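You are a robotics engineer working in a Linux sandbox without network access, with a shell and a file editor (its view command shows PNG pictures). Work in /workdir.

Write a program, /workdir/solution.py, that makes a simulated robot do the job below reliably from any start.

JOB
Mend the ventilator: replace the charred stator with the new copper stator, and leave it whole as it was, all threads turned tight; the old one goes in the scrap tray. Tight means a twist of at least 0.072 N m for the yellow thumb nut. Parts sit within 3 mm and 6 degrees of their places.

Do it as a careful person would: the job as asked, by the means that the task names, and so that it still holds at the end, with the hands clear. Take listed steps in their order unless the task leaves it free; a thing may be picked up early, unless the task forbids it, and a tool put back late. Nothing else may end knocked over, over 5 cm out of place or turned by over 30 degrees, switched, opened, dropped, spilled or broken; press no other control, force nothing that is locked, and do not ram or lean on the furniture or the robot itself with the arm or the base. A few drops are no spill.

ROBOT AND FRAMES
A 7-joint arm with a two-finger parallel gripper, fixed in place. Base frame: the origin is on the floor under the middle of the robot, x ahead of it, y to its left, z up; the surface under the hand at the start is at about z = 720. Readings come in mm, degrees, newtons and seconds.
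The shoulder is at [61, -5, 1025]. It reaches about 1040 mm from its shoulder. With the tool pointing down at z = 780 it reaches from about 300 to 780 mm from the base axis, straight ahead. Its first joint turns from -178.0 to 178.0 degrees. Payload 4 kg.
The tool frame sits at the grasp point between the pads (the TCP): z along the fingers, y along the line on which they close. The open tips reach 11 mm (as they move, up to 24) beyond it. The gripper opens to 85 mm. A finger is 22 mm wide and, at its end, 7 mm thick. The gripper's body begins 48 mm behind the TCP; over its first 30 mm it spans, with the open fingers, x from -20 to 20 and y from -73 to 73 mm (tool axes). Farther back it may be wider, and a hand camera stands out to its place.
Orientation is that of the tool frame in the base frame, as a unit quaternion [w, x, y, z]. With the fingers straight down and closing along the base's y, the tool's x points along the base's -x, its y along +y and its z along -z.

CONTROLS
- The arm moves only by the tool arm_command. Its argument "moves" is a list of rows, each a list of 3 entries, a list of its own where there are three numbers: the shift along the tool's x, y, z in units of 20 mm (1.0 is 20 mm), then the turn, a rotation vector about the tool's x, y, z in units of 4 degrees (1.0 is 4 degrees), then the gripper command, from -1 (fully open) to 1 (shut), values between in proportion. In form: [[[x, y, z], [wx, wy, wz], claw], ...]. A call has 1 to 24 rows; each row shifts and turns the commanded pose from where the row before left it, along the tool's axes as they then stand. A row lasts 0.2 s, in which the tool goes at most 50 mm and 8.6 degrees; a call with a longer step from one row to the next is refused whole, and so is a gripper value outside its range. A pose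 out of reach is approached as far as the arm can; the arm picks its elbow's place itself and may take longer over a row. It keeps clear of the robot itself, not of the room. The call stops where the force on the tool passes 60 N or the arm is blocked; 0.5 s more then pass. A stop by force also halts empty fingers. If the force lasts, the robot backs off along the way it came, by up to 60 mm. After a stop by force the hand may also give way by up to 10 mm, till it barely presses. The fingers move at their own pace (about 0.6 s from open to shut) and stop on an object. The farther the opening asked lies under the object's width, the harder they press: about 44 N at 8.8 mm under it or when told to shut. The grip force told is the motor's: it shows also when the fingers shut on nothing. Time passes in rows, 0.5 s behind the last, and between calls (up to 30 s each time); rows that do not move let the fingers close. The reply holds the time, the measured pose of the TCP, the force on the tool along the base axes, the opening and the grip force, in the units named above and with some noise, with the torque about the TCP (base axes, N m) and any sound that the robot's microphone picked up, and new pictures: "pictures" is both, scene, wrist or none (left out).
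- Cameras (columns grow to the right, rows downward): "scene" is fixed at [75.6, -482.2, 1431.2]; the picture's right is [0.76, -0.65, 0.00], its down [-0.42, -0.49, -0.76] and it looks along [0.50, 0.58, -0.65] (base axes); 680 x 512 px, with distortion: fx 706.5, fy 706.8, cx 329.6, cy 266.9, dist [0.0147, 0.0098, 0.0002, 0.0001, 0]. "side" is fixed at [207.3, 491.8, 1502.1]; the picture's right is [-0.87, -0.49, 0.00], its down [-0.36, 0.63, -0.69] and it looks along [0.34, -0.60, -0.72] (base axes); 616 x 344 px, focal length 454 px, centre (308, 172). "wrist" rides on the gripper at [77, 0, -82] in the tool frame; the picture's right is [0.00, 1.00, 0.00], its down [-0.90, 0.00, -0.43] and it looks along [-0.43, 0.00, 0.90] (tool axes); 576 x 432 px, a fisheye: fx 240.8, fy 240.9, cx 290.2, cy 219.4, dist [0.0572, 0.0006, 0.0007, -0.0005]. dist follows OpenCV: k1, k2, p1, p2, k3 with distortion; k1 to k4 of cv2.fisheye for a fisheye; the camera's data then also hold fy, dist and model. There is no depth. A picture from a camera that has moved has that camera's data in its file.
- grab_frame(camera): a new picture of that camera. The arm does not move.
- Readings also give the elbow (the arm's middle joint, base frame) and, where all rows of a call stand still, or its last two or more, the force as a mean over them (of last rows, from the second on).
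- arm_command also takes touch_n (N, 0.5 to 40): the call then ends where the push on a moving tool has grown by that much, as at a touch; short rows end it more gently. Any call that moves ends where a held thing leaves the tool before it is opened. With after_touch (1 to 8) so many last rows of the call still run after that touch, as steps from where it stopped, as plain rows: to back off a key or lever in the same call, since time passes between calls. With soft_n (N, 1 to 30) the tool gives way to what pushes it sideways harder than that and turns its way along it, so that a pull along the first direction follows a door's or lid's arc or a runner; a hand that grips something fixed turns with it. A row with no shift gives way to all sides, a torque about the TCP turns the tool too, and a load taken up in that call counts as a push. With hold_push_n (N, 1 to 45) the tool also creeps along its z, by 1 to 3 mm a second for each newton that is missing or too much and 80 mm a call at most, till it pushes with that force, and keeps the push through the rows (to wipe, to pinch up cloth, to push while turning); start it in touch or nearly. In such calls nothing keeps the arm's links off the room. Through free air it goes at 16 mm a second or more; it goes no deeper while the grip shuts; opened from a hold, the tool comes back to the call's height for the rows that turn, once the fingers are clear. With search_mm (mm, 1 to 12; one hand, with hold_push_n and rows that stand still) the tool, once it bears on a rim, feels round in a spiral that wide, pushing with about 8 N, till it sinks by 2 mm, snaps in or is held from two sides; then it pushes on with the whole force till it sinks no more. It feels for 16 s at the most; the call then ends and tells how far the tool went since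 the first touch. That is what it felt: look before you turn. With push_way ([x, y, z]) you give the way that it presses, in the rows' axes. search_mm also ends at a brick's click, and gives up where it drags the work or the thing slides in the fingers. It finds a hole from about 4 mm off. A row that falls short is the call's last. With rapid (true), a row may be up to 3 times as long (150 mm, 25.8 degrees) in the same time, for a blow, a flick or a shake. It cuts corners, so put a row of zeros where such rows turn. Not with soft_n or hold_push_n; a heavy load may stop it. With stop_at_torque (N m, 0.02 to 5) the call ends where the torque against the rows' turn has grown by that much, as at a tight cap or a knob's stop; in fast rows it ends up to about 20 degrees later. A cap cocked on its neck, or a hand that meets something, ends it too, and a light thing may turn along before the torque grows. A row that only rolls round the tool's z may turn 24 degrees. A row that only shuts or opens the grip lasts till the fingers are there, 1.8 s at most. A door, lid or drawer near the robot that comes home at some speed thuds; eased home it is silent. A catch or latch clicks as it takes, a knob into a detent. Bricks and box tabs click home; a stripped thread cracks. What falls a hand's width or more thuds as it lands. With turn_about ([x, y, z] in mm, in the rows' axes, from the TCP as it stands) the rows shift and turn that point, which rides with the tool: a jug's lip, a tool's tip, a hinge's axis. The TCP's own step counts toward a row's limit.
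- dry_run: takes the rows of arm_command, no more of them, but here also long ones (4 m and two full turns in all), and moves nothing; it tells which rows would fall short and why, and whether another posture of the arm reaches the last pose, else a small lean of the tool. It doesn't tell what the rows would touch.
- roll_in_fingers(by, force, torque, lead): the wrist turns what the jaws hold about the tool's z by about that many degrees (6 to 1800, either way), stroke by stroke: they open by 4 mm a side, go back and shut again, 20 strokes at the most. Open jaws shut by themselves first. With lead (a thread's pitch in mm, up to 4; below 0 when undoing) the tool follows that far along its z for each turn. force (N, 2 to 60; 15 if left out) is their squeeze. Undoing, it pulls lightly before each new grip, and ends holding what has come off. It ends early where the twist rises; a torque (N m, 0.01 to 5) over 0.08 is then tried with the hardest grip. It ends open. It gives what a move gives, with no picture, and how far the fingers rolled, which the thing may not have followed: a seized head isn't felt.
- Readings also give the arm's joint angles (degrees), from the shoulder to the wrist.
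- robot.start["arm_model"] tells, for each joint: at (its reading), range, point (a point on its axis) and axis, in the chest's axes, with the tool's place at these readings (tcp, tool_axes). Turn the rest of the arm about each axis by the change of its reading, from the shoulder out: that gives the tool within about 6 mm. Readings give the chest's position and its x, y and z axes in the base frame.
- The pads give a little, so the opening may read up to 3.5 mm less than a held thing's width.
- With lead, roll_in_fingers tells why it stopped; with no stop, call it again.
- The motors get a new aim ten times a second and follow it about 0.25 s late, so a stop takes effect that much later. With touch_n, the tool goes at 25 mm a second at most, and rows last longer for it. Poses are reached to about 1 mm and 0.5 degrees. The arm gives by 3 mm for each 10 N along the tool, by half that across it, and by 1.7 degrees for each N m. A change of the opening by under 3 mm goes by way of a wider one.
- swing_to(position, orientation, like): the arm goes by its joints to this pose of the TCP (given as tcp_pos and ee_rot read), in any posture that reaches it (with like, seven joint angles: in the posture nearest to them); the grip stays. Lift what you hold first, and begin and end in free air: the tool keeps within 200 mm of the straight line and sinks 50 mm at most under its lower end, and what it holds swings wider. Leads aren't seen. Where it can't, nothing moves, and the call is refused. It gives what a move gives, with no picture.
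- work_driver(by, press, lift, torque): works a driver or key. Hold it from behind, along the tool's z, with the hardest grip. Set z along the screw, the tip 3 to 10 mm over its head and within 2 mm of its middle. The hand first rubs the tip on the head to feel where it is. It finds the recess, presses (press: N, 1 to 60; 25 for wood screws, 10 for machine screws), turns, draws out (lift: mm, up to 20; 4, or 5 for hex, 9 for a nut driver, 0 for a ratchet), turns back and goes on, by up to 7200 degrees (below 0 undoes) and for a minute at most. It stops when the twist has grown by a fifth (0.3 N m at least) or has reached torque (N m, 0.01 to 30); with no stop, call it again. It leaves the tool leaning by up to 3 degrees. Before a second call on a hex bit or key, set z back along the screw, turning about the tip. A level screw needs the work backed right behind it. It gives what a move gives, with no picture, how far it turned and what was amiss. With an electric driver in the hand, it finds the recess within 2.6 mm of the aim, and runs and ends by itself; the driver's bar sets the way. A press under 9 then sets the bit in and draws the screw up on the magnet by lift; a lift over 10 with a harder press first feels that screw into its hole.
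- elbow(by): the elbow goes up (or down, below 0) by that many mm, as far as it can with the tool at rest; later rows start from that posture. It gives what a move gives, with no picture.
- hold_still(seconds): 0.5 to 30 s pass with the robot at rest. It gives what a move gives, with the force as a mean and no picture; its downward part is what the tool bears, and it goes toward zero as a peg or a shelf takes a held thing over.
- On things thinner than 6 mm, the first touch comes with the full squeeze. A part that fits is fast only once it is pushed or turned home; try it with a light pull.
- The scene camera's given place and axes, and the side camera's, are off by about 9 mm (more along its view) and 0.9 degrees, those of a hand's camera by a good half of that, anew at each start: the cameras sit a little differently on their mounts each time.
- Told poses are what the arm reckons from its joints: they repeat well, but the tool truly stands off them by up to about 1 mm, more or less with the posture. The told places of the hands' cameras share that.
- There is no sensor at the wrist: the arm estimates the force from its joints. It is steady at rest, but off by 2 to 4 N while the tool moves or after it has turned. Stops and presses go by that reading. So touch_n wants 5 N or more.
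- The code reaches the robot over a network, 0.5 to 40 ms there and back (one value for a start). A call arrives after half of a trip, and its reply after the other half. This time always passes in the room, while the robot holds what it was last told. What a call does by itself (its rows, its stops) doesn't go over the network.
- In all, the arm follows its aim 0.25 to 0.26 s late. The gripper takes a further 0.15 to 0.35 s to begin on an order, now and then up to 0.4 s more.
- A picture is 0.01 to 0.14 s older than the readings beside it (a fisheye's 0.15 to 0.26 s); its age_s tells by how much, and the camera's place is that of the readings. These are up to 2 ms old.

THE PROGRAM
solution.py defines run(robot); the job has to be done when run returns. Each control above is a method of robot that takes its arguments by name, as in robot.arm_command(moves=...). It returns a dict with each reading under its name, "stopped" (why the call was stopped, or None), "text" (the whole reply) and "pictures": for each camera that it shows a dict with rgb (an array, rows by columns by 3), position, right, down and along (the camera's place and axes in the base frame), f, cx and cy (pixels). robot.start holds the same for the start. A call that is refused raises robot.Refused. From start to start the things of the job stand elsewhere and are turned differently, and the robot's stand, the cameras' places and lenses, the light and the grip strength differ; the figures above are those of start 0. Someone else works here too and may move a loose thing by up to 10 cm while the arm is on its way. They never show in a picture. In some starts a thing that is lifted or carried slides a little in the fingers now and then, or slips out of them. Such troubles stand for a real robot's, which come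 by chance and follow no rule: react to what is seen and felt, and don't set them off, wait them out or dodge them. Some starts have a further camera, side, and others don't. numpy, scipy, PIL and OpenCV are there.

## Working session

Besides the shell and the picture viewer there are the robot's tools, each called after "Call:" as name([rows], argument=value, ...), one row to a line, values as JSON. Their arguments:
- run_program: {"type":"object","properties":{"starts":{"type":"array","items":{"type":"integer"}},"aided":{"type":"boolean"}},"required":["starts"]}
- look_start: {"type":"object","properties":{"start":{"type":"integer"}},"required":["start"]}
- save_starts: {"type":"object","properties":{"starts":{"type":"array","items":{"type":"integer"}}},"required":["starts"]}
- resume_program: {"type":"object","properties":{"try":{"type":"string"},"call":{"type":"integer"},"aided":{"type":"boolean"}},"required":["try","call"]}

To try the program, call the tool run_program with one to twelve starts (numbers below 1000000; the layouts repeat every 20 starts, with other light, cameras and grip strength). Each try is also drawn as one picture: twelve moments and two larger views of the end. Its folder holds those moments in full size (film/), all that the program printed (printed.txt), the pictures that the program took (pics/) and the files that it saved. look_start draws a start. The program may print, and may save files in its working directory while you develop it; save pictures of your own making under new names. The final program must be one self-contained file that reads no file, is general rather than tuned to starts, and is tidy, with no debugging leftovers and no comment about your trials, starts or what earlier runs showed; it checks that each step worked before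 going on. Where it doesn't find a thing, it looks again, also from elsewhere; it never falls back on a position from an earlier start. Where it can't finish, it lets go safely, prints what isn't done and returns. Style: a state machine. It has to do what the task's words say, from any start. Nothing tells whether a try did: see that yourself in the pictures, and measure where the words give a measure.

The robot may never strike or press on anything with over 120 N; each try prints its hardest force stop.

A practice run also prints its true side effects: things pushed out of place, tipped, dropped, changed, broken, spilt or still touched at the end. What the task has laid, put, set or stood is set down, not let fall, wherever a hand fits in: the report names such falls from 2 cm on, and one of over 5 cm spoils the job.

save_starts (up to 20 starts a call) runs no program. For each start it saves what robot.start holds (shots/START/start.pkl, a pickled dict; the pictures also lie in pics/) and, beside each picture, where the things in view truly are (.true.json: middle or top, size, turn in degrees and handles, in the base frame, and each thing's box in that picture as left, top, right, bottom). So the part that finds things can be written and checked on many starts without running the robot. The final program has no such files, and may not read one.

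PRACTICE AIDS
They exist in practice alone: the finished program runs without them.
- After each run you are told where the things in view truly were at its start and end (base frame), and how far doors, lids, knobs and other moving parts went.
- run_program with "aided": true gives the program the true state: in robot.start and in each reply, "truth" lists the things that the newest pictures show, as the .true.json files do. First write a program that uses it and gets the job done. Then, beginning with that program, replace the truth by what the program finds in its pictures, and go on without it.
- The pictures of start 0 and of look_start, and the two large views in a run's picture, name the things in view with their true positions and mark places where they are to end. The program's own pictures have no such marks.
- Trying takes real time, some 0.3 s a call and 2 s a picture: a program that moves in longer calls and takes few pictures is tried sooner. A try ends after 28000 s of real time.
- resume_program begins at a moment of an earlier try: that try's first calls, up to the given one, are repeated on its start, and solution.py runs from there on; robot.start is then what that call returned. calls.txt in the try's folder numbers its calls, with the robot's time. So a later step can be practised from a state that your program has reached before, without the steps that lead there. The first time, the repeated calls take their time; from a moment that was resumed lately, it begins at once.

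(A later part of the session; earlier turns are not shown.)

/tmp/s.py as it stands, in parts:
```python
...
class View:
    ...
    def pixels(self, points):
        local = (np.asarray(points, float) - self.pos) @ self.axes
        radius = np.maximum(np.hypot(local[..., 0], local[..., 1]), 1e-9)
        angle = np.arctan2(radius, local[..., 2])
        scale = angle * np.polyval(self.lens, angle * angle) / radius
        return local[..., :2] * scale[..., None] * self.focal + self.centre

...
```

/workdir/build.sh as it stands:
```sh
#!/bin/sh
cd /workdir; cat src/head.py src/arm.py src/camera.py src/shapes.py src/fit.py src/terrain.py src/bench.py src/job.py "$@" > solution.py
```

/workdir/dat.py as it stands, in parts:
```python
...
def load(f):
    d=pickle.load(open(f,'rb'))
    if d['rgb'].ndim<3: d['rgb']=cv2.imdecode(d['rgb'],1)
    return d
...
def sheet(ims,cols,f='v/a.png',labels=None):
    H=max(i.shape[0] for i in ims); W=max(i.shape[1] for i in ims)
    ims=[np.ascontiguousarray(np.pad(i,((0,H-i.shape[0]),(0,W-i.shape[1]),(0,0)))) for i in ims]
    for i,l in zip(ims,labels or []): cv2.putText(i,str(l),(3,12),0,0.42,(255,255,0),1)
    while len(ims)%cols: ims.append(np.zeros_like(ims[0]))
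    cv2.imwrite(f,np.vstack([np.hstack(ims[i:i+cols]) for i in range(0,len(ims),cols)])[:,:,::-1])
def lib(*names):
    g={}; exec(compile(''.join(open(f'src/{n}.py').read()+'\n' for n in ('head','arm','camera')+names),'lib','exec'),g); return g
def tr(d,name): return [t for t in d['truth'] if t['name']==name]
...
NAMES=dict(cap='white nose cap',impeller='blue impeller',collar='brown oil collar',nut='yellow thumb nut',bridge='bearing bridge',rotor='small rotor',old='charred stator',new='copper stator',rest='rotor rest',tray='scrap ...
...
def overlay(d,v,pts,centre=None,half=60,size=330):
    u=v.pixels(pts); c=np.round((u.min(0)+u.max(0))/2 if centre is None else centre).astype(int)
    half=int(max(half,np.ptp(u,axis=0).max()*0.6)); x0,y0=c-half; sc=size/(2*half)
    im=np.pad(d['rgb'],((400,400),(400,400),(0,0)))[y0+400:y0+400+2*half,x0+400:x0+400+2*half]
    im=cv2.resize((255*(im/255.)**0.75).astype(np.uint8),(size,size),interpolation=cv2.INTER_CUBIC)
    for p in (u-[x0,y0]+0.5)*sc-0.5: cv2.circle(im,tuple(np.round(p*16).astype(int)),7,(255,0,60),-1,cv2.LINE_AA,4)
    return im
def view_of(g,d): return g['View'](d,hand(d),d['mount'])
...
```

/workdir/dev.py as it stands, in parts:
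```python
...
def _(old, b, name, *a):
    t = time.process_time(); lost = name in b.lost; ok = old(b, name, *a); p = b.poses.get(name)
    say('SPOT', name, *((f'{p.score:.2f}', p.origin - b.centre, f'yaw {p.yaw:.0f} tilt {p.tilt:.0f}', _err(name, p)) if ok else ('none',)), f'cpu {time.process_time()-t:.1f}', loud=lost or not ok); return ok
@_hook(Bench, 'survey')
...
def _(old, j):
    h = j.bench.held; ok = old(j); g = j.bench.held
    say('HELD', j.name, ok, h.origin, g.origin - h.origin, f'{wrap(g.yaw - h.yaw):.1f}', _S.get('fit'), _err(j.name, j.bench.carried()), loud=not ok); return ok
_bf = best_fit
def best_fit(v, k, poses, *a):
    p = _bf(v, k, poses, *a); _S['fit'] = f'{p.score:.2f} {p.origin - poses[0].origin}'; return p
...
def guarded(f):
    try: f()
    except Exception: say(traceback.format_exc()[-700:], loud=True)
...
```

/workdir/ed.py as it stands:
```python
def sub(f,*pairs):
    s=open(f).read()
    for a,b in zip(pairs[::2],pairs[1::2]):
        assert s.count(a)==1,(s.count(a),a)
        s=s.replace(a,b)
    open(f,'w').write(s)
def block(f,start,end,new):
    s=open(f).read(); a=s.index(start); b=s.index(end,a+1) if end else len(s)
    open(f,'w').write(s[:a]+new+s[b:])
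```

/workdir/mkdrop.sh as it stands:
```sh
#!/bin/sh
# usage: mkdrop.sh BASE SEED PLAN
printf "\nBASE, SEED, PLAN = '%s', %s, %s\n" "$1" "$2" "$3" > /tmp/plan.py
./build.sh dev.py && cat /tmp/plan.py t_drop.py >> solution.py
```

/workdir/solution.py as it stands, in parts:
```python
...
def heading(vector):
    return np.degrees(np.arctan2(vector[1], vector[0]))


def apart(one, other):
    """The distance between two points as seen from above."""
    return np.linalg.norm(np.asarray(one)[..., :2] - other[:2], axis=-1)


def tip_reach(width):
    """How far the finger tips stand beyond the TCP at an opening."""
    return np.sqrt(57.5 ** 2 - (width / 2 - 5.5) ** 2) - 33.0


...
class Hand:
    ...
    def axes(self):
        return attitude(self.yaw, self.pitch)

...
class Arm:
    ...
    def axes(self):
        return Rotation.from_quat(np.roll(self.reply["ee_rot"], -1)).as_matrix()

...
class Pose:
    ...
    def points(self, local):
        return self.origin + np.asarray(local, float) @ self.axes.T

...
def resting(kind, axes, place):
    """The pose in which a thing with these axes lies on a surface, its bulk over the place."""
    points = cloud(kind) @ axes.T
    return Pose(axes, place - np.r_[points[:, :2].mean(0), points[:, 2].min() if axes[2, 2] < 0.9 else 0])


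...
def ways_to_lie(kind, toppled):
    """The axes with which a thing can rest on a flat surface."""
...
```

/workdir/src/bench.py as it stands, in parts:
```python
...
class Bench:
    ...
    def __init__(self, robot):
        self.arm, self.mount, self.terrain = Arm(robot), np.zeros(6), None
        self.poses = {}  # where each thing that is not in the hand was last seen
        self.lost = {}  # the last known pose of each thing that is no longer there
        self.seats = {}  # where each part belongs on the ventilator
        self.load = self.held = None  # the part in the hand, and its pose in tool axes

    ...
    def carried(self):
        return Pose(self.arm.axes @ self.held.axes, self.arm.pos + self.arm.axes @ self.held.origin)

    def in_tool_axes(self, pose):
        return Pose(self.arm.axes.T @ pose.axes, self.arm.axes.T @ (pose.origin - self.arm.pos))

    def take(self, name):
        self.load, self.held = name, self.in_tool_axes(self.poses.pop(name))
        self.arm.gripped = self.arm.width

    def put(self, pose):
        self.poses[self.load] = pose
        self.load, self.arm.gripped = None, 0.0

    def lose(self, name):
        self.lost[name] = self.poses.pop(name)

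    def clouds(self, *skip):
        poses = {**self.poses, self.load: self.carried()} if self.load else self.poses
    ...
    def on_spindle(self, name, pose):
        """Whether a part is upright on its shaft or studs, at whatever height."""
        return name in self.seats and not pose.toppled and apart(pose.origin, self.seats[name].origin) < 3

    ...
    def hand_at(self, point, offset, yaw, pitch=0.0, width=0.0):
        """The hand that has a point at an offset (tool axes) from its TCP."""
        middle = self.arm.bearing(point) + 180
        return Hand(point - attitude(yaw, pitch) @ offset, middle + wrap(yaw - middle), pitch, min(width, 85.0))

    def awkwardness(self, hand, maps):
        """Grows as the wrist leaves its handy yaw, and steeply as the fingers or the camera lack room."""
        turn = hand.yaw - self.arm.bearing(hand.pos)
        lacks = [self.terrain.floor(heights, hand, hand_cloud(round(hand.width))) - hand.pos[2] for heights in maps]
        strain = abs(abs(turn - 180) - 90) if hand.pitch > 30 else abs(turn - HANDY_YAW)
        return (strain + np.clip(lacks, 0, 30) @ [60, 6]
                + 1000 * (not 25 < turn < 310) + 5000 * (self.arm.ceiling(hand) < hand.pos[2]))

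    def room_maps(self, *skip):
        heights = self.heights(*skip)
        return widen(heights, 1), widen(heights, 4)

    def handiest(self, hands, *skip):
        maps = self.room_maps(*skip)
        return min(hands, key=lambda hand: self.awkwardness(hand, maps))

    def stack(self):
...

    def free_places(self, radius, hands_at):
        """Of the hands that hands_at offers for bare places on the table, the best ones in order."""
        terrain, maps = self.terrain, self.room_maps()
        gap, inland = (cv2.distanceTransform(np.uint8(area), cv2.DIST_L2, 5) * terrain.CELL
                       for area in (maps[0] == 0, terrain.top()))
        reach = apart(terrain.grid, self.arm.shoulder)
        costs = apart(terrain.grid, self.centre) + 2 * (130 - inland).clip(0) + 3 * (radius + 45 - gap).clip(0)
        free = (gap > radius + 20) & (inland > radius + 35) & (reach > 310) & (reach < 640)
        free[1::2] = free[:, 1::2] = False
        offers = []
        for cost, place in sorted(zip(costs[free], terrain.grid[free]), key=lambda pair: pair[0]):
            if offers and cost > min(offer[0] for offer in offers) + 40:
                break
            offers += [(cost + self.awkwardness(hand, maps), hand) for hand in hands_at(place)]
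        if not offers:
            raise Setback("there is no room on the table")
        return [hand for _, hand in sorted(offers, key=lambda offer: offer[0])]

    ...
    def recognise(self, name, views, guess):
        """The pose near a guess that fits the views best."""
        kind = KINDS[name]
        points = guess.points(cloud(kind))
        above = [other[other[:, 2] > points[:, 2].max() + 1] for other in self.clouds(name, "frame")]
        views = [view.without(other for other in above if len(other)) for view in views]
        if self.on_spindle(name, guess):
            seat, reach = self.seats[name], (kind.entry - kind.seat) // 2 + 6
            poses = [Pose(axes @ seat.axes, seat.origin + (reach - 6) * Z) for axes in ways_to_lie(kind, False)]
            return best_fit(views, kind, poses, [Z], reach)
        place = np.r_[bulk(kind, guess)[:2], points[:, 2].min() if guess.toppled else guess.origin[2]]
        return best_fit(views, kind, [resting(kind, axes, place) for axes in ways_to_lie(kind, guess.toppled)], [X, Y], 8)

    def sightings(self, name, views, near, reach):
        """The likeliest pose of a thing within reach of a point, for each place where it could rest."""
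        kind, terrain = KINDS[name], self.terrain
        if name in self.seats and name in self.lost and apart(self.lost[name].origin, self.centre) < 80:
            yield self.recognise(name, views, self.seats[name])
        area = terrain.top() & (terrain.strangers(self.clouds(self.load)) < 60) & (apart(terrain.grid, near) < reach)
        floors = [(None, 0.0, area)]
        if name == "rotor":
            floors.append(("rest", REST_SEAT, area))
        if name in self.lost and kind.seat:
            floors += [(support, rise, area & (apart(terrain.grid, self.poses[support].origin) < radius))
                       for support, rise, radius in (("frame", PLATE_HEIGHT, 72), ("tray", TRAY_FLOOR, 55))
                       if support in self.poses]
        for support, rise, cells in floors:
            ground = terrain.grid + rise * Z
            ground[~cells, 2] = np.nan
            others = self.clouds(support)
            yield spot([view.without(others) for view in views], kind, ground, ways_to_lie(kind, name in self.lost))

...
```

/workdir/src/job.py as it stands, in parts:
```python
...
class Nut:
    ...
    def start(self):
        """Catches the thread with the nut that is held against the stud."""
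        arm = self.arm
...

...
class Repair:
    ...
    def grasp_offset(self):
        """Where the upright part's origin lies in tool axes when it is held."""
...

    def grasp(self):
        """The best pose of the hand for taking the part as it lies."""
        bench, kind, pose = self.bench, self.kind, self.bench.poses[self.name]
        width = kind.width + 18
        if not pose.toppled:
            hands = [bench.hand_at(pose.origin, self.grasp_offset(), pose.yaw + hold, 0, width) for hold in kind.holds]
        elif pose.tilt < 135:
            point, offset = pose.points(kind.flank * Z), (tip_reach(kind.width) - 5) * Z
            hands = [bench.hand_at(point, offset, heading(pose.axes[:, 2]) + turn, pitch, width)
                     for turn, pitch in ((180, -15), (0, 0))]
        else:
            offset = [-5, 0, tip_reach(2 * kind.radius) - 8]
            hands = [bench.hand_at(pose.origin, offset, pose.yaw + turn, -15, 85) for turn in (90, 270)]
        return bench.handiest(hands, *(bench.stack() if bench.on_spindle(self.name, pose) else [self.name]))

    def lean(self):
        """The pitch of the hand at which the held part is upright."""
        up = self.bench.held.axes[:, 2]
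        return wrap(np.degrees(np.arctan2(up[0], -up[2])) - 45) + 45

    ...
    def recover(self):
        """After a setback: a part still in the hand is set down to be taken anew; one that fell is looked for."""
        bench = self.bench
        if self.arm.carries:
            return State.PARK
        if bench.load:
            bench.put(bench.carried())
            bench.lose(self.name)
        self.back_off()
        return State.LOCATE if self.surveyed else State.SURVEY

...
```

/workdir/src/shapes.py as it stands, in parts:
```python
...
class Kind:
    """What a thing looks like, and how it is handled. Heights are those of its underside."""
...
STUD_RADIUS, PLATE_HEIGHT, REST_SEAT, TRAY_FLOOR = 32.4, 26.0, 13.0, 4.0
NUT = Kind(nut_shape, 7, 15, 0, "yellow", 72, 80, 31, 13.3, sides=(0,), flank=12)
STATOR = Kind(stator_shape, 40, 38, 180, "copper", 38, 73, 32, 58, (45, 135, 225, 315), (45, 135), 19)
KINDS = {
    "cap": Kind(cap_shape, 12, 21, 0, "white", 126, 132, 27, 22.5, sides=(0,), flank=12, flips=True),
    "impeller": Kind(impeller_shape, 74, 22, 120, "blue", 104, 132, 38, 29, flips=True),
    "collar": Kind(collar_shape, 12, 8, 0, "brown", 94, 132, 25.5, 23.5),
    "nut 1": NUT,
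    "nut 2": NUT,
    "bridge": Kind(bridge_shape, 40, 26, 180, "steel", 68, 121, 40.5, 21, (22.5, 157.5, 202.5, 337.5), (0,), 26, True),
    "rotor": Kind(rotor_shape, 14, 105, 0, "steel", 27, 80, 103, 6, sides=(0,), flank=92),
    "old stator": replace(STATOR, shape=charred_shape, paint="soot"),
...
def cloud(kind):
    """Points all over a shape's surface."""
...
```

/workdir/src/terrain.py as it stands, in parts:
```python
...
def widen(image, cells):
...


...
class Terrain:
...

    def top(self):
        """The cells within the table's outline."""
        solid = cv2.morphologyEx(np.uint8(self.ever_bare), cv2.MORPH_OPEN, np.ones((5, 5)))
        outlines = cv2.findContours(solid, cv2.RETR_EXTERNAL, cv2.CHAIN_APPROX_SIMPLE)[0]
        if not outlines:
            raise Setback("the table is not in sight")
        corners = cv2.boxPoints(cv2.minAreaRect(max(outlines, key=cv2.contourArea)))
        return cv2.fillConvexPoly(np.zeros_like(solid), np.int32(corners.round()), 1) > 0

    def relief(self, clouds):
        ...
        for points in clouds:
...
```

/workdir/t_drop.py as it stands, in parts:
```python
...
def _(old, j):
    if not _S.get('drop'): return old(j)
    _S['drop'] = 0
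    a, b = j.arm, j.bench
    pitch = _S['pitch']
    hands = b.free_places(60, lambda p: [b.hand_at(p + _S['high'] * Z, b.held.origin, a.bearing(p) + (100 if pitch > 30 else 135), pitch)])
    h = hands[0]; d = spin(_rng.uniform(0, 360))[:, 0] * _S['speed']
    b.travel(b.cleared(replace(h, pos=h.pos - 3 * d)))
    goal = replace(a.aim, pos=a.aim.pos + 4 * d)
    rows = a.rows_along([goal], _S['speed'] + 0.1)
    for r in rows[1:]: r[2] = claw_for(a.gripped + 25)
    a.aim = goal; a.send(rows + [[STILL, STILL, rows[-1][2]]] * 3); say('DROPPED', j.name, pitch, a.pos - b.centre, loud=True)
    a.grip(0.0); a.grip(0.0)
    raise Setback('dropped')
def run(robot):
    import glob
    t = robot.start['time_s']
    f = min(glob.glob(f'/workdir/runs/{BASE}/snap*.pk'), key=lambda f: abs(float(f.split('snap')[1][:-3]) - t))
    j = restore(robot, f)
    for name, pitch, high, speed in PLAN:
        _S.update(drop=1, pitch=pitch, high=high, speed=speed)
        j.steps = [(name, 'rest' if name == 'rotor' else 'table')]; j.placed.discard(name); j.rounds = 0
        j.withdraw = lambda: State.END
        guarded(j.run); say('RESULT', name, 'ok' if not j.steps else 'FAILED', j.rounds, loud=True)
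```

View /workdir/v/a.png

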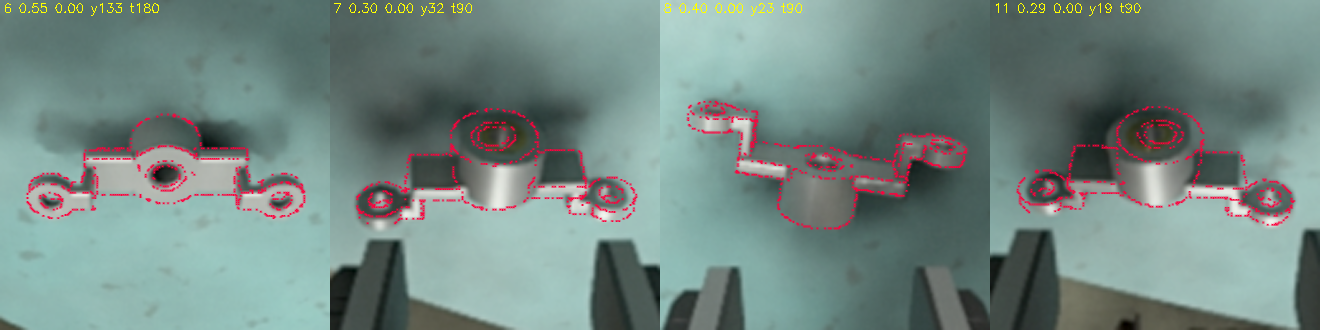

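```bash
cd /workdir && python3 - <<'E'
from ed import *
sub('src/shapes.py','(22.5, 157.5, 202.5, 337.5), (0,), 26, True),','(22.5, 157.5, 202.5, 337.5),\n                   sides=(-7.6, 7.6), flank=28.5, flips=True),',
 'NUT = Kind(nut_shape, 7, 15, 0, "yellow", 72, 80, 31, 13.3, sides=(0,), flank=12)','NUT = Kind(nut_shape, 7, 15, 0, "yellow", 72, 80, 31, 13.3, sides=(0,), flank=12, flips=True)')
sub('src/bench.py','''        self.load, self.held = name, self.in_tool_axes(self.poses.pop(name))
''','''        self.terrain.vacate(self.poses[name].points(cloud(KINDS[name])))
        self.load, self.held = name, self.in_tool_axes(self.poses.pop(name))
''','''        costs = apart(terrain.grid, self.centre) + 2 * (130 - inland).clip(0) + 3 * (radius + 45 - gap).clip(0)
        free = (gap > radius + 20) & (inland > radius + 35) & (reach > 310) & (reach < 640)
''','''        cramped = sum(lack.clip(0) for lack in (radius + 20 - gap, radius + 35 - inland, 310 - reach, reach - 640))
        costs = (apart(terrain.grid, self.centre) + 2 * (130 - inland).clip(0) + 3 * (radius + 45 - gap).clip(0)
                 + 30 * cramped)
        free = (gap > radius - 2) & (inland > radius / 2 + 15) & (reach > 260) & (reach < 700)
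''','''        self.lost[name] = self.poses.pop(name)
''','''        self.lost[name] = self.poses.pop(name)
        self.shaken.add(name)
''','''        self.seats = {}  # where''','''        self.shaken = set()  # the things that may lie any way up
        self.seats = {}  # where''',
'''        return best_fit(views, kind, [resting(kind, axes, place) for axes in ways_to_lie(kind, guess.toppled)], [X, Y], 8)
''','''        ways = ways_to_lie(kind, name in self.shaken)
        return best_fit(views, kind, [resting(kind, axes, place) for axes in ways], [X, Y], 8)
''','ways_to_lie(kind, name in self.lost))','ways_to_lie(kind, name in self.shaken))')
sub('src/terrain.py','''    def top(self):''','''    def vacate(self, points):
        self.misses[widen(self.relief([points]), 3) > 0] = 0

    def top(self):''')
block('src/job.py','    def grasp(self):','    def lean(self):','''    def grasp(self):
        """The best pose of the hand for taking the part as it lies; a toppled one so that it can be tipped up."""
        bench, kind, pose = self.bench, self.kind, self.bench.poses[self.name]
        width, skip = kind.width + 18, bench.stack() if bench.on_spindle(self.name, pose) else [self.name]
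        if not pose.toppled:
            return bench.handiest([bench.hand_at(pose.origin, self.grasp_offset(), pose.yaw + hold, 0, width)
                                   for hold in kind.holds], *skip)
        if pose.tilt > 135:
            offset, turns = [-5, 0, tip_reach(2 * kind.radius) - 8], range(90, 450, kind.period or 30)
            return bench.handiest([bench.hand_at(pose.origin, offset, pose.yaw + turn, -15, 2 * kind.radius + 18)
                                   for turn in turns], *skip)
        point, offset = pose.points(kind.flank * Z), (tip_reach(kind.width) - 5) * Z
        tipping, shifting = (bench.hand_at(point, offset, heading(pose.axes[:, 2]) + turn, pitch, width)
                             for turn, pitch in ((180, -15), (0, 0)))
        maps = bench.room_maps(*skip)
        return tipping if bench.awkwardness(tipping, maps) < bench.awkwardness(shifting, maps) + 500 else shifting

''')
sub('src/job.py','''            bench.put(bench.carried())
            bench.lose(self.name)
''','''            name = bench.load
            bench.put(bench.carried())
            bench.lose(name)
''')
sub('t_drop.py',"hands = b.free_places(60,","hands = b.free_places(45,","        guarded(j.run);","        guarded(j.run)\n        if j.bench.load: j.bench.put(j.bench.carried())\n        if 1:")
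sub('t_drop.py',"if 1: say","say")
sub('dev.py',"loud=lost or not ok","loud=not ok")
E
python3 x_ov.py runs/027_start7 "[23,27,28]" collar >/dev/null; ./mkdrop.sh 026_start7 2 "[('nut 1',30,100,25),('cap',30,100,25),('bridge',60,60,15),('new stator',65,60,20),('rotor',10,60,15)]"; echo "ROUNDS_PER_STEP = 7" >> solution.py; python3 -c "import solution"; rm -f detail.txt
```

```text
(no output)
```

View /workdir/v/a.png

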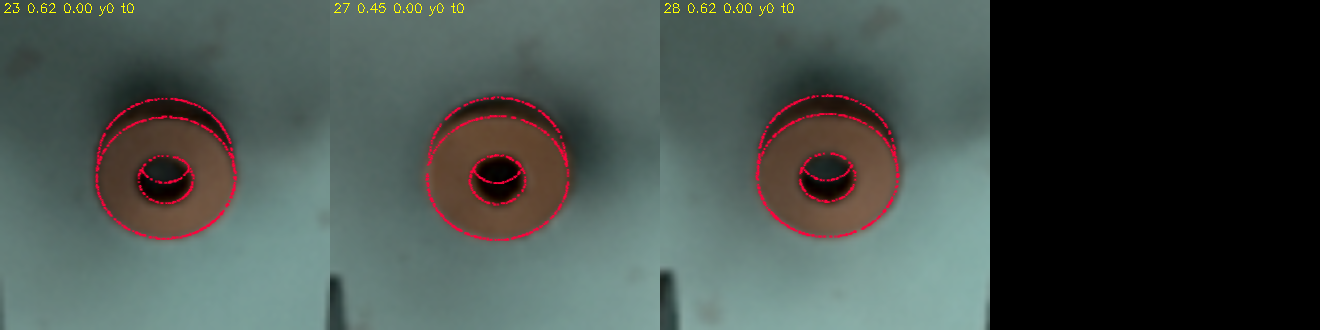

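Call:
resume_program(try="026_start7", call=260, aided=true)

```text
start 7: the program ran to its end; ended at 1209 s after 313 calls; force stops 0; side effects: none; picture: runs/028_start7/film.png
truly, at the start (base frame, mm): copper stator middle [610.0, 260.0, 739.0], turned -132.0 degrees; small rotor middle [450.0, 15.0, 799.0], turned -90.0 degrees; bearing bridge middle [450.0, 15.0, 801.0], turned -90.0 degrees; brown oil collar middle [450.0, 15.0, 818.0], turned -90.0 degrees; blue impeller middle [450.0, 4.0, 835.0], turned -90.0 degrees; yellow thumb nut middle [473.0, -8.0, 799.0], turned -90.0 degrees; yellow thumb nut middle [427.0, 38.0, 799.0], turned -90.0 degrees; white nose cap middle [450.0, 15.0, 857.0], turned -90.0 degrees; charred stator middle [450.0, 15.0, 777.0], turned -90.0 degrees; scrap top [590.0, -215.0, 724.0], turned -90.0 degrees; rotor rest middle [570.0, 145.0, 731.0], turned -90.0 degrees
truly, at the end (base frame, mm): copper stator middle [371.0, 254.0, 739.0], turned 85.0 degrees; small rotor middle [549.0, 21.0, 735.0], turned -117.0 degrees; bearing bridge middle [479.0, 216.0, 733.0], turned 162.0 degrees; brown oil collar middle [560.0, -87.0, 724.0], turned -100.0 degrees; blue impeller middle [393.0, -205.0, 731.0], turned -120.0 degrees; yellow thumb nut middle [499.0, -115.0, 727.0], turned -130.0 degrees; yellow thumb nut middle [591.0, 52.0, 727.0], turned -126.0 degrees; white nose cap middle [390.0, 157.0, 731.0], turned -145.0 degrees; charred stator middle [591.0, -214.0, 743.0], turned -135.0 degrees; scrap top [590.0, -215.0, 724.0], turned -90.0 degrees; ventilator leaflet middle [784.0, 18.0, 853.0], turned -90.0 degrees; scrap tray middle [590.0, -215.0, 734.0], turned -90.0 degrees; rotor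 rest middle [569.0, 145.0, 731.0], turned -90.0 degrees
t=563 DROPPED nut 1 30 [-91.9 179.5 124.2]
t=565 SETBACK LIFT [('nut 1', 'table')] it slipped out of the fingers at [-91.9 179.5 124.2]
t=582 SPOT nut 1 none cpu 3.1
t=611 SETBACK PICK [('nut 1', 'table')] the fingers did not close on it at [110.7  66.2  29.9]
t=665 SETBACK PARK [('nut 1', 'table')] the arm was stopped: out of reach at [-56.2 123.8  46.5]
Not done (the arm was stopped: out of reach): nut 1 to the table
t=678 RESULT nut 1 FAILED 7
t=695 DROPPED cap 30 [-89.6 178.2 123.7]
t=697 SETBACK LIFT [('cap', 'table')] it slipped out of the fingers at [-89.6 178.1 123.7]
t=787 SETBACK LOCATE [('cap', 'table')] the cap is not where it seems to be at [-56.3 136.6  72. ]
t=830 SETBACK LOCATE [('cap', 'table')] the cap is not where it seems to be at [-56.4 137.   71.9]
t=873 SETBACK LOCATE [('cap', 'table')] the cap is not where it seems to be at [-56.4 136.8  72.4]
t=916 SETBACK LOCATE [('cap', 'table')] the cap is not where it seems to be at [-56.3 136.7  72.5]
Not done (the cap is not where it seems to be): cap to the table
t=919 RESULT cap FAILED 7
t=937 DROPPED bridge 60 [ 13.4 223.5  82.3]
t=939 SETBACK LIFT [('bridge', 'table')] it slipped out of the fingers at [ 13.3 223.5  82.1]
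t=1000 RESULT bridge ok 0
t=1030 DROPPED new stator 65 [-87.1 277.2  74.5]
t=1032 SETBACK LIFT [('new stator', 'table')] it slipped out of the fingers at [-86.8 277.4  74.4]
t=1080 RESULT new stator ok 0
t=1100 DROPPED rotor 10 [135.7 -36.  163.4]
t=1101 SETBACK LIFT [('rotor', 'rest')] it slipped out of the fingers at [135.7 -36.  163.4]
t=1160 SETBACK PICK [('rotor', 'rest')] something is in the way of the fingers at [220.  -86.6  64.3]
t=1182 SETBACK PICK [('rotor', 'rest')] something is in the way of the fingers at [224.7 -87.2  54.1]
t=1206 SETBACK PICK [('rotor', 'rest')] something is in the way of the fingers at [234.5 -89.1  61. ]
Not done (something is in the way of the fingers): rotor to the rest
t=1209 RESULT rotor FAILED 8
```

```bash
cd /workdir; cat > tl.sh <<'E'
#!/bin/sh
# tl.sh run from to [all]
awk -F'[= ]+' -v a=$2 -v b=$3 '{t=($1==""?$3:$2)} t>=a && t<=b' runs/$1/detail.txt | sed 's/ e=\[[^]]*\]//; s/the force on the tool changed.*//; s/ cpu.*//' | if [ -z "$4" ]; then grep -v "^   t=" | grep -v -E "STATE (RECOVER|LOCATE|LIFT)" | sed 's/^t=[0-9]* PIC \([0-9]*\).*/#\1/' | tr '\n' '~' | sed 's/\(#[0-9]*\)~/\1 /g' | tr '~' '\n'; else cat; fi | cut -c1-170
E
chmod +x tl.sh; ./tl.sh 028_start7 565 790; ./tl.sh 028_start7 939 1210
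```

```text
t=565 SETBACK LIFT [('nut 1', 'table')] it slipped out of the fingers at [-91.9 179.5 124.2]
#1 #2 #3 t=582 SPOT nut 1 none
#4 #5 #6 t=597 SPOT nut 1 0.63 [109.4  63.6   0. ] yaw 0 tilt 0 TRUE tilt 90 c [561.0, 79.0, 726.0]
#7 t=604 SEE nut 1 free 0.54 [560.3  77.7 719.7] yaw 0.0 tilt 0 d [ 1.1 -1.6  0. ] TRUE tilt 90 c [561.0, 79.0, 726.0]
t=604 STATE PICK [('nut 1', 'table')] 3
t=611 SETBACK PICK [('nut 1', 'table')] the fingers did not close on it at [110.7  66.2  29.9]
#8 t=614 SEE nut 1 free 0.59 [563.9  84.4 726.4] yaw -32.8 tilt 90 d [3.6 6.7 6.7] TRUE tilt 90 c [561.0, 79.0, 726.0]
#9 t=618 SEE nut 1 free 0.55 [563.9  84.2 726.4] yaw -34.4 tilt 90 d [ 0.  -0.2  0. ] TRUE tilt 90 c [561.0, 79.0, 726.0]
t=618 STATE PICK [('nut 1', 'table')] 5
t=627 STATE PARK [('nut 1', 'table')] 5
#10 t=645 SEE nut 1 free 0.67 [397.5 126.8 734.7] yaw 0.0 tilt 180 d [-1.6  2.5 15. ] TRUE tilt 180 c [398.0, 126.0, 727.0]
#11 t=650 SEE nut 1 free 0.68 [397.3 125.5 734.7] yaw 0.0 tilt 180 d [-0.2 -1.3  0. ] TRUE tilt 180 c [398.0, 126.0, 727.0]
t=650 STATE PICK [('nut 1', 'table')] 6
t=658 STATE PARK [('nut 1', 'table')] 6
t=665 SETBACK PARK [('nut 1', 'table')] the arm was stopped: out of reach at [-56.2 123.8  46.5]
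t=665 STATE GIVE_UP [('nut 1', 'table')] 7
t=678 RESULT nut 1 FAILED 7
t=678 STATE SURVEY [('cap', 'table')] 0
#12 t=682 SEE cap free 0.49 [469.  165.6 719.7] yaw 0.0 tilt 0 d [ 0.2 -0.1  0. ] ERR [-0.   0.6 -0.3] 0.0
t=682 STATE PICK [('cap', 'table')] 1
t=695 DROPPED cap 30 [-89.6 178.2 123.7]
t=697 SETBACK LIFT [('cap', 'table')] it slipped out of the fingers at [-89.6 178.1 123.7]
#13 #14 #15 t=714 SPOT cap 0.62 [ 8.8 83.5 11.5] yaw 170 tilt 90 TRUE tilt 90 c [458.0, 109.0, 731.0]
#16 t=723 SEE cap free 0.63 [468.6 106.9 731.2] yaw -105.7 tilt 90 d [10.   7.7  0. ] TRUE tilt 90 c [458.0, 109.0, 731.0]
#17 t=728 SEE cap free 0.48 [469.  106.1 731.2] yaw -105.5 tilt 90 d [ 0.4 -0.8  0. ] TRUE tilt 90 c [458.0, 109.0, 731.0]
t=728 STATE PICK [('cap', 'table')] 3
t=737 STATE PARK [('cap', 'table')] 3
#18 t=754 SEE cap free 0.61 [393.  152.4 719.7] yaw 0.0 tilt 0 d [ -2.1   3.6 -11.5] TRUE tilt 90 c [390.0, 157.0, 731.0]
#19 t=760 SEE cap free 0.53 [396.2 148.9 731.2] yaw -144.4 tilt 90 d [ 3.2 -3.6 11.5] TRUE tilt 90 c [390.0, 157.0, 731.0]
#20 t=767 SEE cap free 0.61 [393.3 152.4 719.7] yaw 0.0 tilt 0 d [ -2.8   3.5 -11.5] TRUE tilt 90 c [390.0, 157.0, 731.0]
#21 t=774 SEE cap free 0.53 [396.6 148.9 731.2] yaw -143.6 tilt 90 d [ 3.2 -3.5 11.5] TRUE tilt 90 c [390.0, 157.0, 731.0]
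#22 t=780 SEE cap free 0.59 [393.2 152.6 719.7] yaw 0.0 tilt 0 d [ -3.4   3.7 -11.5] TRUE tilt 90 c [390.0, 157.0, 731.0]
#23 t=787 SEE cap free 0.53 [396.4 148.8 731.2] yaw -144.3 tilt 90 d [ 3.3 -3.8 11.5] TRUE tilt 90 c [390.0, 157.0, 731.0]
t=787 SETBACK LOCATE [('cap', 'table')] the cap is not where it seems to be at [-56.3 136.6  72. ]
t=939 SETBACK LIFT [('bridge', 'table')] it slipped out of the fingers at [ 13.3 223.5  82.1]
#43 #44 #45 t=961 SPOT bridge 0.43 [-47.3 169.   12.1] yaw 124 tilt 90 TRUE tilt 90 c [414.0, 191.0, 731.0]
#46 t=972 SEE bridge free 0.45 [403.  185.2 731.7] yaw 123.9 tilt 90 d [0.5 0.4 0. ] TRUE tilt 90 c [414.0, 191.0, 731.0]
t=972 STATE PICK [('bridge', 'table')] 3
t=981 STATE PARK [('bridge', 'table')] 3
#47 t=1000 SEE bridge free 0.52 [477.8 216.1 719.7] yaw 26.9 tilt 0 d [-0.6  1.7  0. ] ERR [-1.2  0.1 -0.3] -0.1
t=1000 RESULT bridge ok 0
t=1000 STATE SURVEY [('new stator', 'table')] 0
#48 t=1008 SEE new stator free 0.41 [609.8 260.3 719.7] yaw 93.2 tilt 0 d [0.6 0.2 0. ] ERR [-0.2  0.3 -0.3] 0.2
t=1008 STATE PICK [('new stator', 'table')] 1
t=1030 DROPPED new stator 65 [-87.1 277.2  74.5]
t=1032 SETBACK LIFT [('new stator', 'table')] it slipped out of the fingers at [-86.8 277.4  74.4]
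#49 #50 #51 t=1054 SPOT new stator 0.58 [-86.5 226.6   0. ] yaw 97 tilt 0 ERR [-0.8  0.3 -0.3] -0.1
#52 t=1060 SEE new stator free 0.43 [363.9 242.  719.7] yaw 96.7 tilt 0 d [ 0.6 -0.3  0. ] ERR [-0.1  0.  -0.3] -0.3
t=1060 STATE PICK [('new stator', 'table')] 3
t=1071 STATE PARK [('new stator', 'table')] 3
#53 t=1080 SEE new stator free 0.40 [371.  254.3 719.7] yaw 129.3 tilt 0 d [0.3 0.1 0. ] ERR [-0.   0.3 -0.3] -0.7
t=1080 RESULT new stator ok 0
t=1080 STATE SURVEY [('rotor', 'rest')] 0
#54 t=1086 SEE rotor free 0.44 [569.7 144.7 732.7] yaw 0.0 tilt 0 d [0.1 0.2 0. ] ERR [ 0.7  0.7 -0.3] 0.0
t=1086 STATE PICK [('rotor', 'rest')] 1
t=1100 DROPPED rotor 10 [135.7 -36.  163.4]
t=1101 SETBACK LIFT [('rotor', 'rest')] it slipped out of the fingers at [135.7 -36.  163.4]
#55 #56 #57 t=1118 SPOT rotor 0.36 [ 230.3 -178.7   26.9] yaw -172 tilt 90 TRUE tilt 90 c [549.0, 21.0, 735.0]
#58 t=1144 SEE rotor free 0.33 [ 681.2 -170.   746.6] yaw -172.7 tilt 90 d [ 1.1 -7.   0. ] TRUE tilt 90 c [549.0, 21.0, 735.0]
#59 t=1146 SEE rotor free 0.33 [ 679.7 -168.6  746.6] yaw -173.7 tilt 90 d [-1.5  1.4  0. ] TRUE tilt 90 c [549.0, 21.0, 735.0]
t=1146 STATE PICK [('rotor', 'rest')] 3
t=1160 SETBACK PICK [('rotor', 'rest')] something is in the way of the fingers at [220.  -86.6  64.3]
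#60 t=1166 SEE rotor free 0.35 [ 688.8 -168.5  746.6] yaw -171.7 tilt 90 d [9.2 0.  0. ] TRUE tilt 90 c [549.0, 21.0, 735.0]
t=1166 STATE PICK [('rotor', 'rest')] 5
t=1182 SETBACK PICK [('rotor', 'rest')] something is in the way of the fingers at [224.7 -87.2  54.1]
#61 t=1189 SEE rotor free 0.35 [ 701.  -169.   746.6] yaw -169.8 tilt 90 d [12.2 -0.5  0. ] TRUE tilt 90 c [549.0, 21.0, 735.0]
#62 t=1192 SEE rotor free 0.34 [ 700.3 -169.9  746.6] yaw -170.8 tilt 90 d [-0.7 -0.9  0. ] TRUE tilt 90 c [549.0, 21.0, 735.0]
t=1192 STATE PICK [('rotor', 'rest')] 7
t=1206 SETBACK PICK [('rotor', 'rest')] something is in the way of the fingers at [234.5 -89.1  61. ]
t=1206 STATE GIVE_UP [('rotor', 'rest')] 8
t=1209 RESULT rotor FAILED 8
```

```bash
cd /workdir && python3 - <<'E'
from dat import *
g=lib('shapes','fit','terrain')
ims=[];lab=[]
for nums,k in (([0,7,8,9,10,11],'nut'),([12,16,17,18,19,20],'cap')):
  for n in nums:
    d=load(glob.glob(f'runs/028_start7/{n:03d}_*')[0]); v=view_of(g,d)
    t=min(tr(d,NAMES[k]),key=lambda t:np.linalg.norm(np.array(t['centre'])-d['tcp']))
    p=np.array([t['centre']],float)
    ims.append(overlay(d,v,p+[[0,0,300]],centre=v.pixels(p)[0],half=26,size=260)); lab.append(f"{n} t{t['tilt']} y{t['yaw']}")
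sheet(ims,6,labels=lab)
E
./tl.sh 028_start7 728 754 all; ./tl.sh 028_start7 658 678 all
```

```text
   t=728 n=16 p=[457.5 111.2 803.5] y=164.3 pi=0 F=[-1.3, -3.5, -1.9] w=40.3 gf=0.0 j=[-26  62 -75 110  67  68 -91] []  
   t=728 n=1 p=[457.5 111.3 803.7] y=164.3 pi=0 F=[-0.3, -4.0, -1.4] w=40.3 gf=0.1 j=[-26  62 -75 110  67  68 -91] ['pictur']  
t=728 PIC 17 cap_locate
t=728 SEE cap free 0.48 [469.  106.1 731.2] yaw -105.5 tilt 90 d [ 0.4 -0.8  0. ] TRUE tilt 90 c [458.0, 109.0, 731.0]
t=728 STATE PICK [('cap', 'table')] 3
   t=730 n=1 p=[458.  110.2 803.6] y=164.5 pi=0 F=[-0.6, -4.3, 0.1] w=40.3 gf=0.0 j=[-27  62 -75 110  67  68 -91] []  
   t=731 n=3 p=[457.6 109.8 775.6] y=164.5 pi=0 F=[-1.0, -3.3, -1.7] w=40.3 gf=0.1 j=[-26  65 -72 111  71  66 -93] []  
   t=732 n=2 p=[457.8 109.9 775.9] y=164.5 pi=0 F=[0.4, -3.1, -1.9] w=40.3 gf=0.1 j=[-26  65 -72 111  71  66 -93] []  
   t=734 n=9 p=[457.1 109.7 750.2] y=164.5 pi=0 F=[-1.6, -1.0, 3.7] w=40.3 gf=0.1 j=[-25  67 -69 112  74  63 -95] ['touch_']  
   t=736 n=2 p=[458.2 109.5 750.4] y=164.5 pi=0 F=[-1.2, 1.5, 0.9] w=21.3 gf=31.0 j=[-25  67 -69 112  74  63 -95] []  
t=736 STATE LIFT [('cap', 'table')] 3
   t=737 n=6 p=[457.5 109.4 780.2] y=164.5 pi=0 F=[-1.5, -2.2, -0.7] w=21.3 gf=30.8 j=[-26  64 -72 111  70  66 -93] ['touch_']  
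t=737 STATE PARK [('cap', 'table')] 3
   t=740 n=12 p=[388.6 158.1 770. ] y=125.4 pi=0 F=[-0.9, -0.3, -0.2] w=21.3 gf=30.5 j=[ -14   55  -62  120   67   51 -144] []  
   t=743 n=14 p=[389.2 158.7 750.3] y=125.2 pi=-0 F=[1.9, -0.9, 1.5] w=21.3 gf=31.1 j=[ -12   56  -58  121   71   49 -146] ['touch_'] stopped in row 9: 
   t=744 n=7 p=[389.2 158.6 750.3] y=125.2 pi=-0 F=[-1.2, 2.3, -1.2] w=21.3 gf=30.6 j=[ -12   56  -58  121   70   49 -146] ['touch_'] stopped in row 2: 
   t=745 n=2 p=[389.2 158.6 750.3] y=125.2 pi=-0 F=[-1.3, 2.6, -1.4] w=37.5 gf=0.1 j=[ -12   56  -58  121   70   49 -146] []  
   t=746 n=3 p=[389.  158.1 795.3] y=125.2 pi=-0 F=[-2.6, 0.1, -1.6] w=37.5 gf=0.0 j=[ -16   52  -64  120   63   53 -141] []  
t=746 STATE LOCATE [('cap', 'table')] 3
   t=747 n=1 p=[388.9 158.4 795.1] y=125.2 pi=-0 F=[-2.9, 1.2, -1.4] w=37.5 gf=0.1 j=[ -15   52  -64  120   63   53 -141] []  
   t=753 n=27 p=[386.7 163.2 795.2] y=300.0 pi=-15 F=[-0.5, 4.3, -3.1] w=40.3 gf=0.0 j=[ -6  71 -83 119  78  90  10] []  
   t=754 n=1 p=[386.7 163.3 795.3] y=300.0 pi=-15 F=[-0.8, 4.1, -3.6] w=40.3 gf=0.0 j=[ -6  71 -83 119  78  90  10] ['pictur']  
t=754 PIC 18 cap_locate
t=754 SEE cap free 0.61 [393.  152.4 719.7] yaw 0.0 tilt 0 d [ -2.1   3.6 -11.5] TRUE tilt 90 c [390.0, 157.0, 731.0]
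   t=658 n=6 p=[401.4 132.8 779.3] y=240.0 pi=-15 F=[2.0, -1.9, -0.6] w=14.0 gf=31.0 j=[ -6  55 -54 108  53  66 -17] ['touch_']  
t=658 STATE PARK [('nut 1', 'table')] 6
   t=665 n=38 p=[393.6 139.5 766.2] y=156.1 pi=43 F=[0.2, -1.4, -2.1] w=14.0 gf=31.2 j=[  13   85  -73  139  102  117 -175] []  
t=665 SETBACK PARK [('nut 1', 'table')] the arm was stopped: out of reach at [-56.2 123.8  46.5]
t=665 STATE GIVE_UP [('nut 1', 'table')] 7
   t=670 n=22 p=[591.3  52.5 769. ] y=105.9 pi=0 F=[0.2, 0.8, -0.9] w=14.0 gf=30.9 j=[ -28   77  -79   86   76   80 -129] []  
   t=672 n=14 p=[590.9  52.  750.9] y=106.3 pi=-0 F=[1.4, -1.0, 0.9] w=14.0 gf=31.1 j=[ -28   78  -77   86   77   78 -129] ['touch_'] stopped in row 9: 
   t=674 n=7 p=[591.   52.  750.9] y=106.3 pi=-0 F=[-1.1, -0.6, -1.4] w=14.0 gf=30.5 j=[ -28   78  -77   86   77   78 -129] ['touch_'] stopped in row 3: 
   t=675 n=2 p=[591.   52.  750.9] y=106.3 pi=-0 F=[-0.2, -0.4, -1.7] w=29.7 gf=0.0 j=[ -28   78  -77   86   77   78 -129] []  
   t=676 n=3 p=[590.8  51.8 795.6] y=106.3 pi=-0 F=[-1.0, -0.1, 0.0] w=29.7 gf=0.1 j=[ -29   74  -80   85   73   82 -128] []  
   t=677 n=2 p=[590.8  51.9 795.7] y=106.3 pi=-0 F=[0.0, -0.4, -0.3] w=39.5 gf=0.0 j=[ -29   74  -80   85   73   82 -128] []  
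   t=678 n=2 p=[590.7  52.5 841. ] y=106.3 pi=-0 F=[-2.2, 0.8, -1.6] w=40.0 gf=0.1 j=[ -29   71  -83   83   70   85 -126] []  
t=678 RESULT nut 1 FAILED 7
t=678 STATE SURVEY [('cap', 'table')] 0
t=678 STATE LOCATE [('cap', 'table')] 0
```

View /workdir/v/a.png

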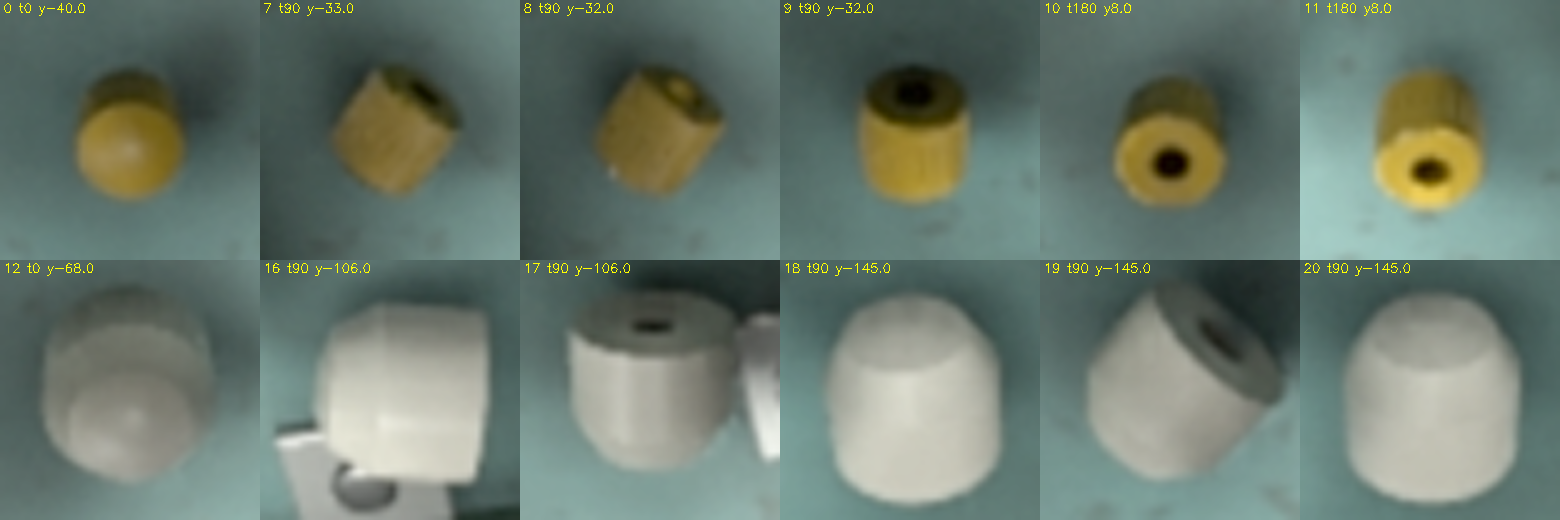

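```bash
cd /workdir && python3 - <<'E'
from dat import *
g=lib('shapes','fit','terrain')
ims=[]
for n in (55,56,57,58):
    d=load(glob.glob(f'runs/028_start7/{n:03d}_*')[0]); v=view_of(g,d); im=d['rgb'].copy()
    for p,c in (([549,21,735],(0,255,0)),([680,-164,746],(255,0,0))): cv2.circle(im,tuple(np.int32(v.pixels(np.array([p],float))[0])),5,c,1)
    ims.append(im)
sheet(ims,2)
print(tr(load(glob.glob(f'runs/028_start7/055_*')[0]),'small rotor'))
m=pickle.load(open('shots/0/start.pkl','rb'))['arm_model']; print(m['range'])
E
```

```text
[{'name': 'small rotor', 'centre': [549.0, 21.0, 735.0], 'size': [30.0, 30.0, 105.0], 'yaw': -117.0, 'tilt': 90, 'foot_top_z': [716.0, 753.0]}]
[[-175.0, 175.0], [-126.0, 126.0], [-175.0, 175.0], [2.0, 145.0], [-175.0, 175.0], [-117.0, 117.0], [-175.0, 175.0]]
```

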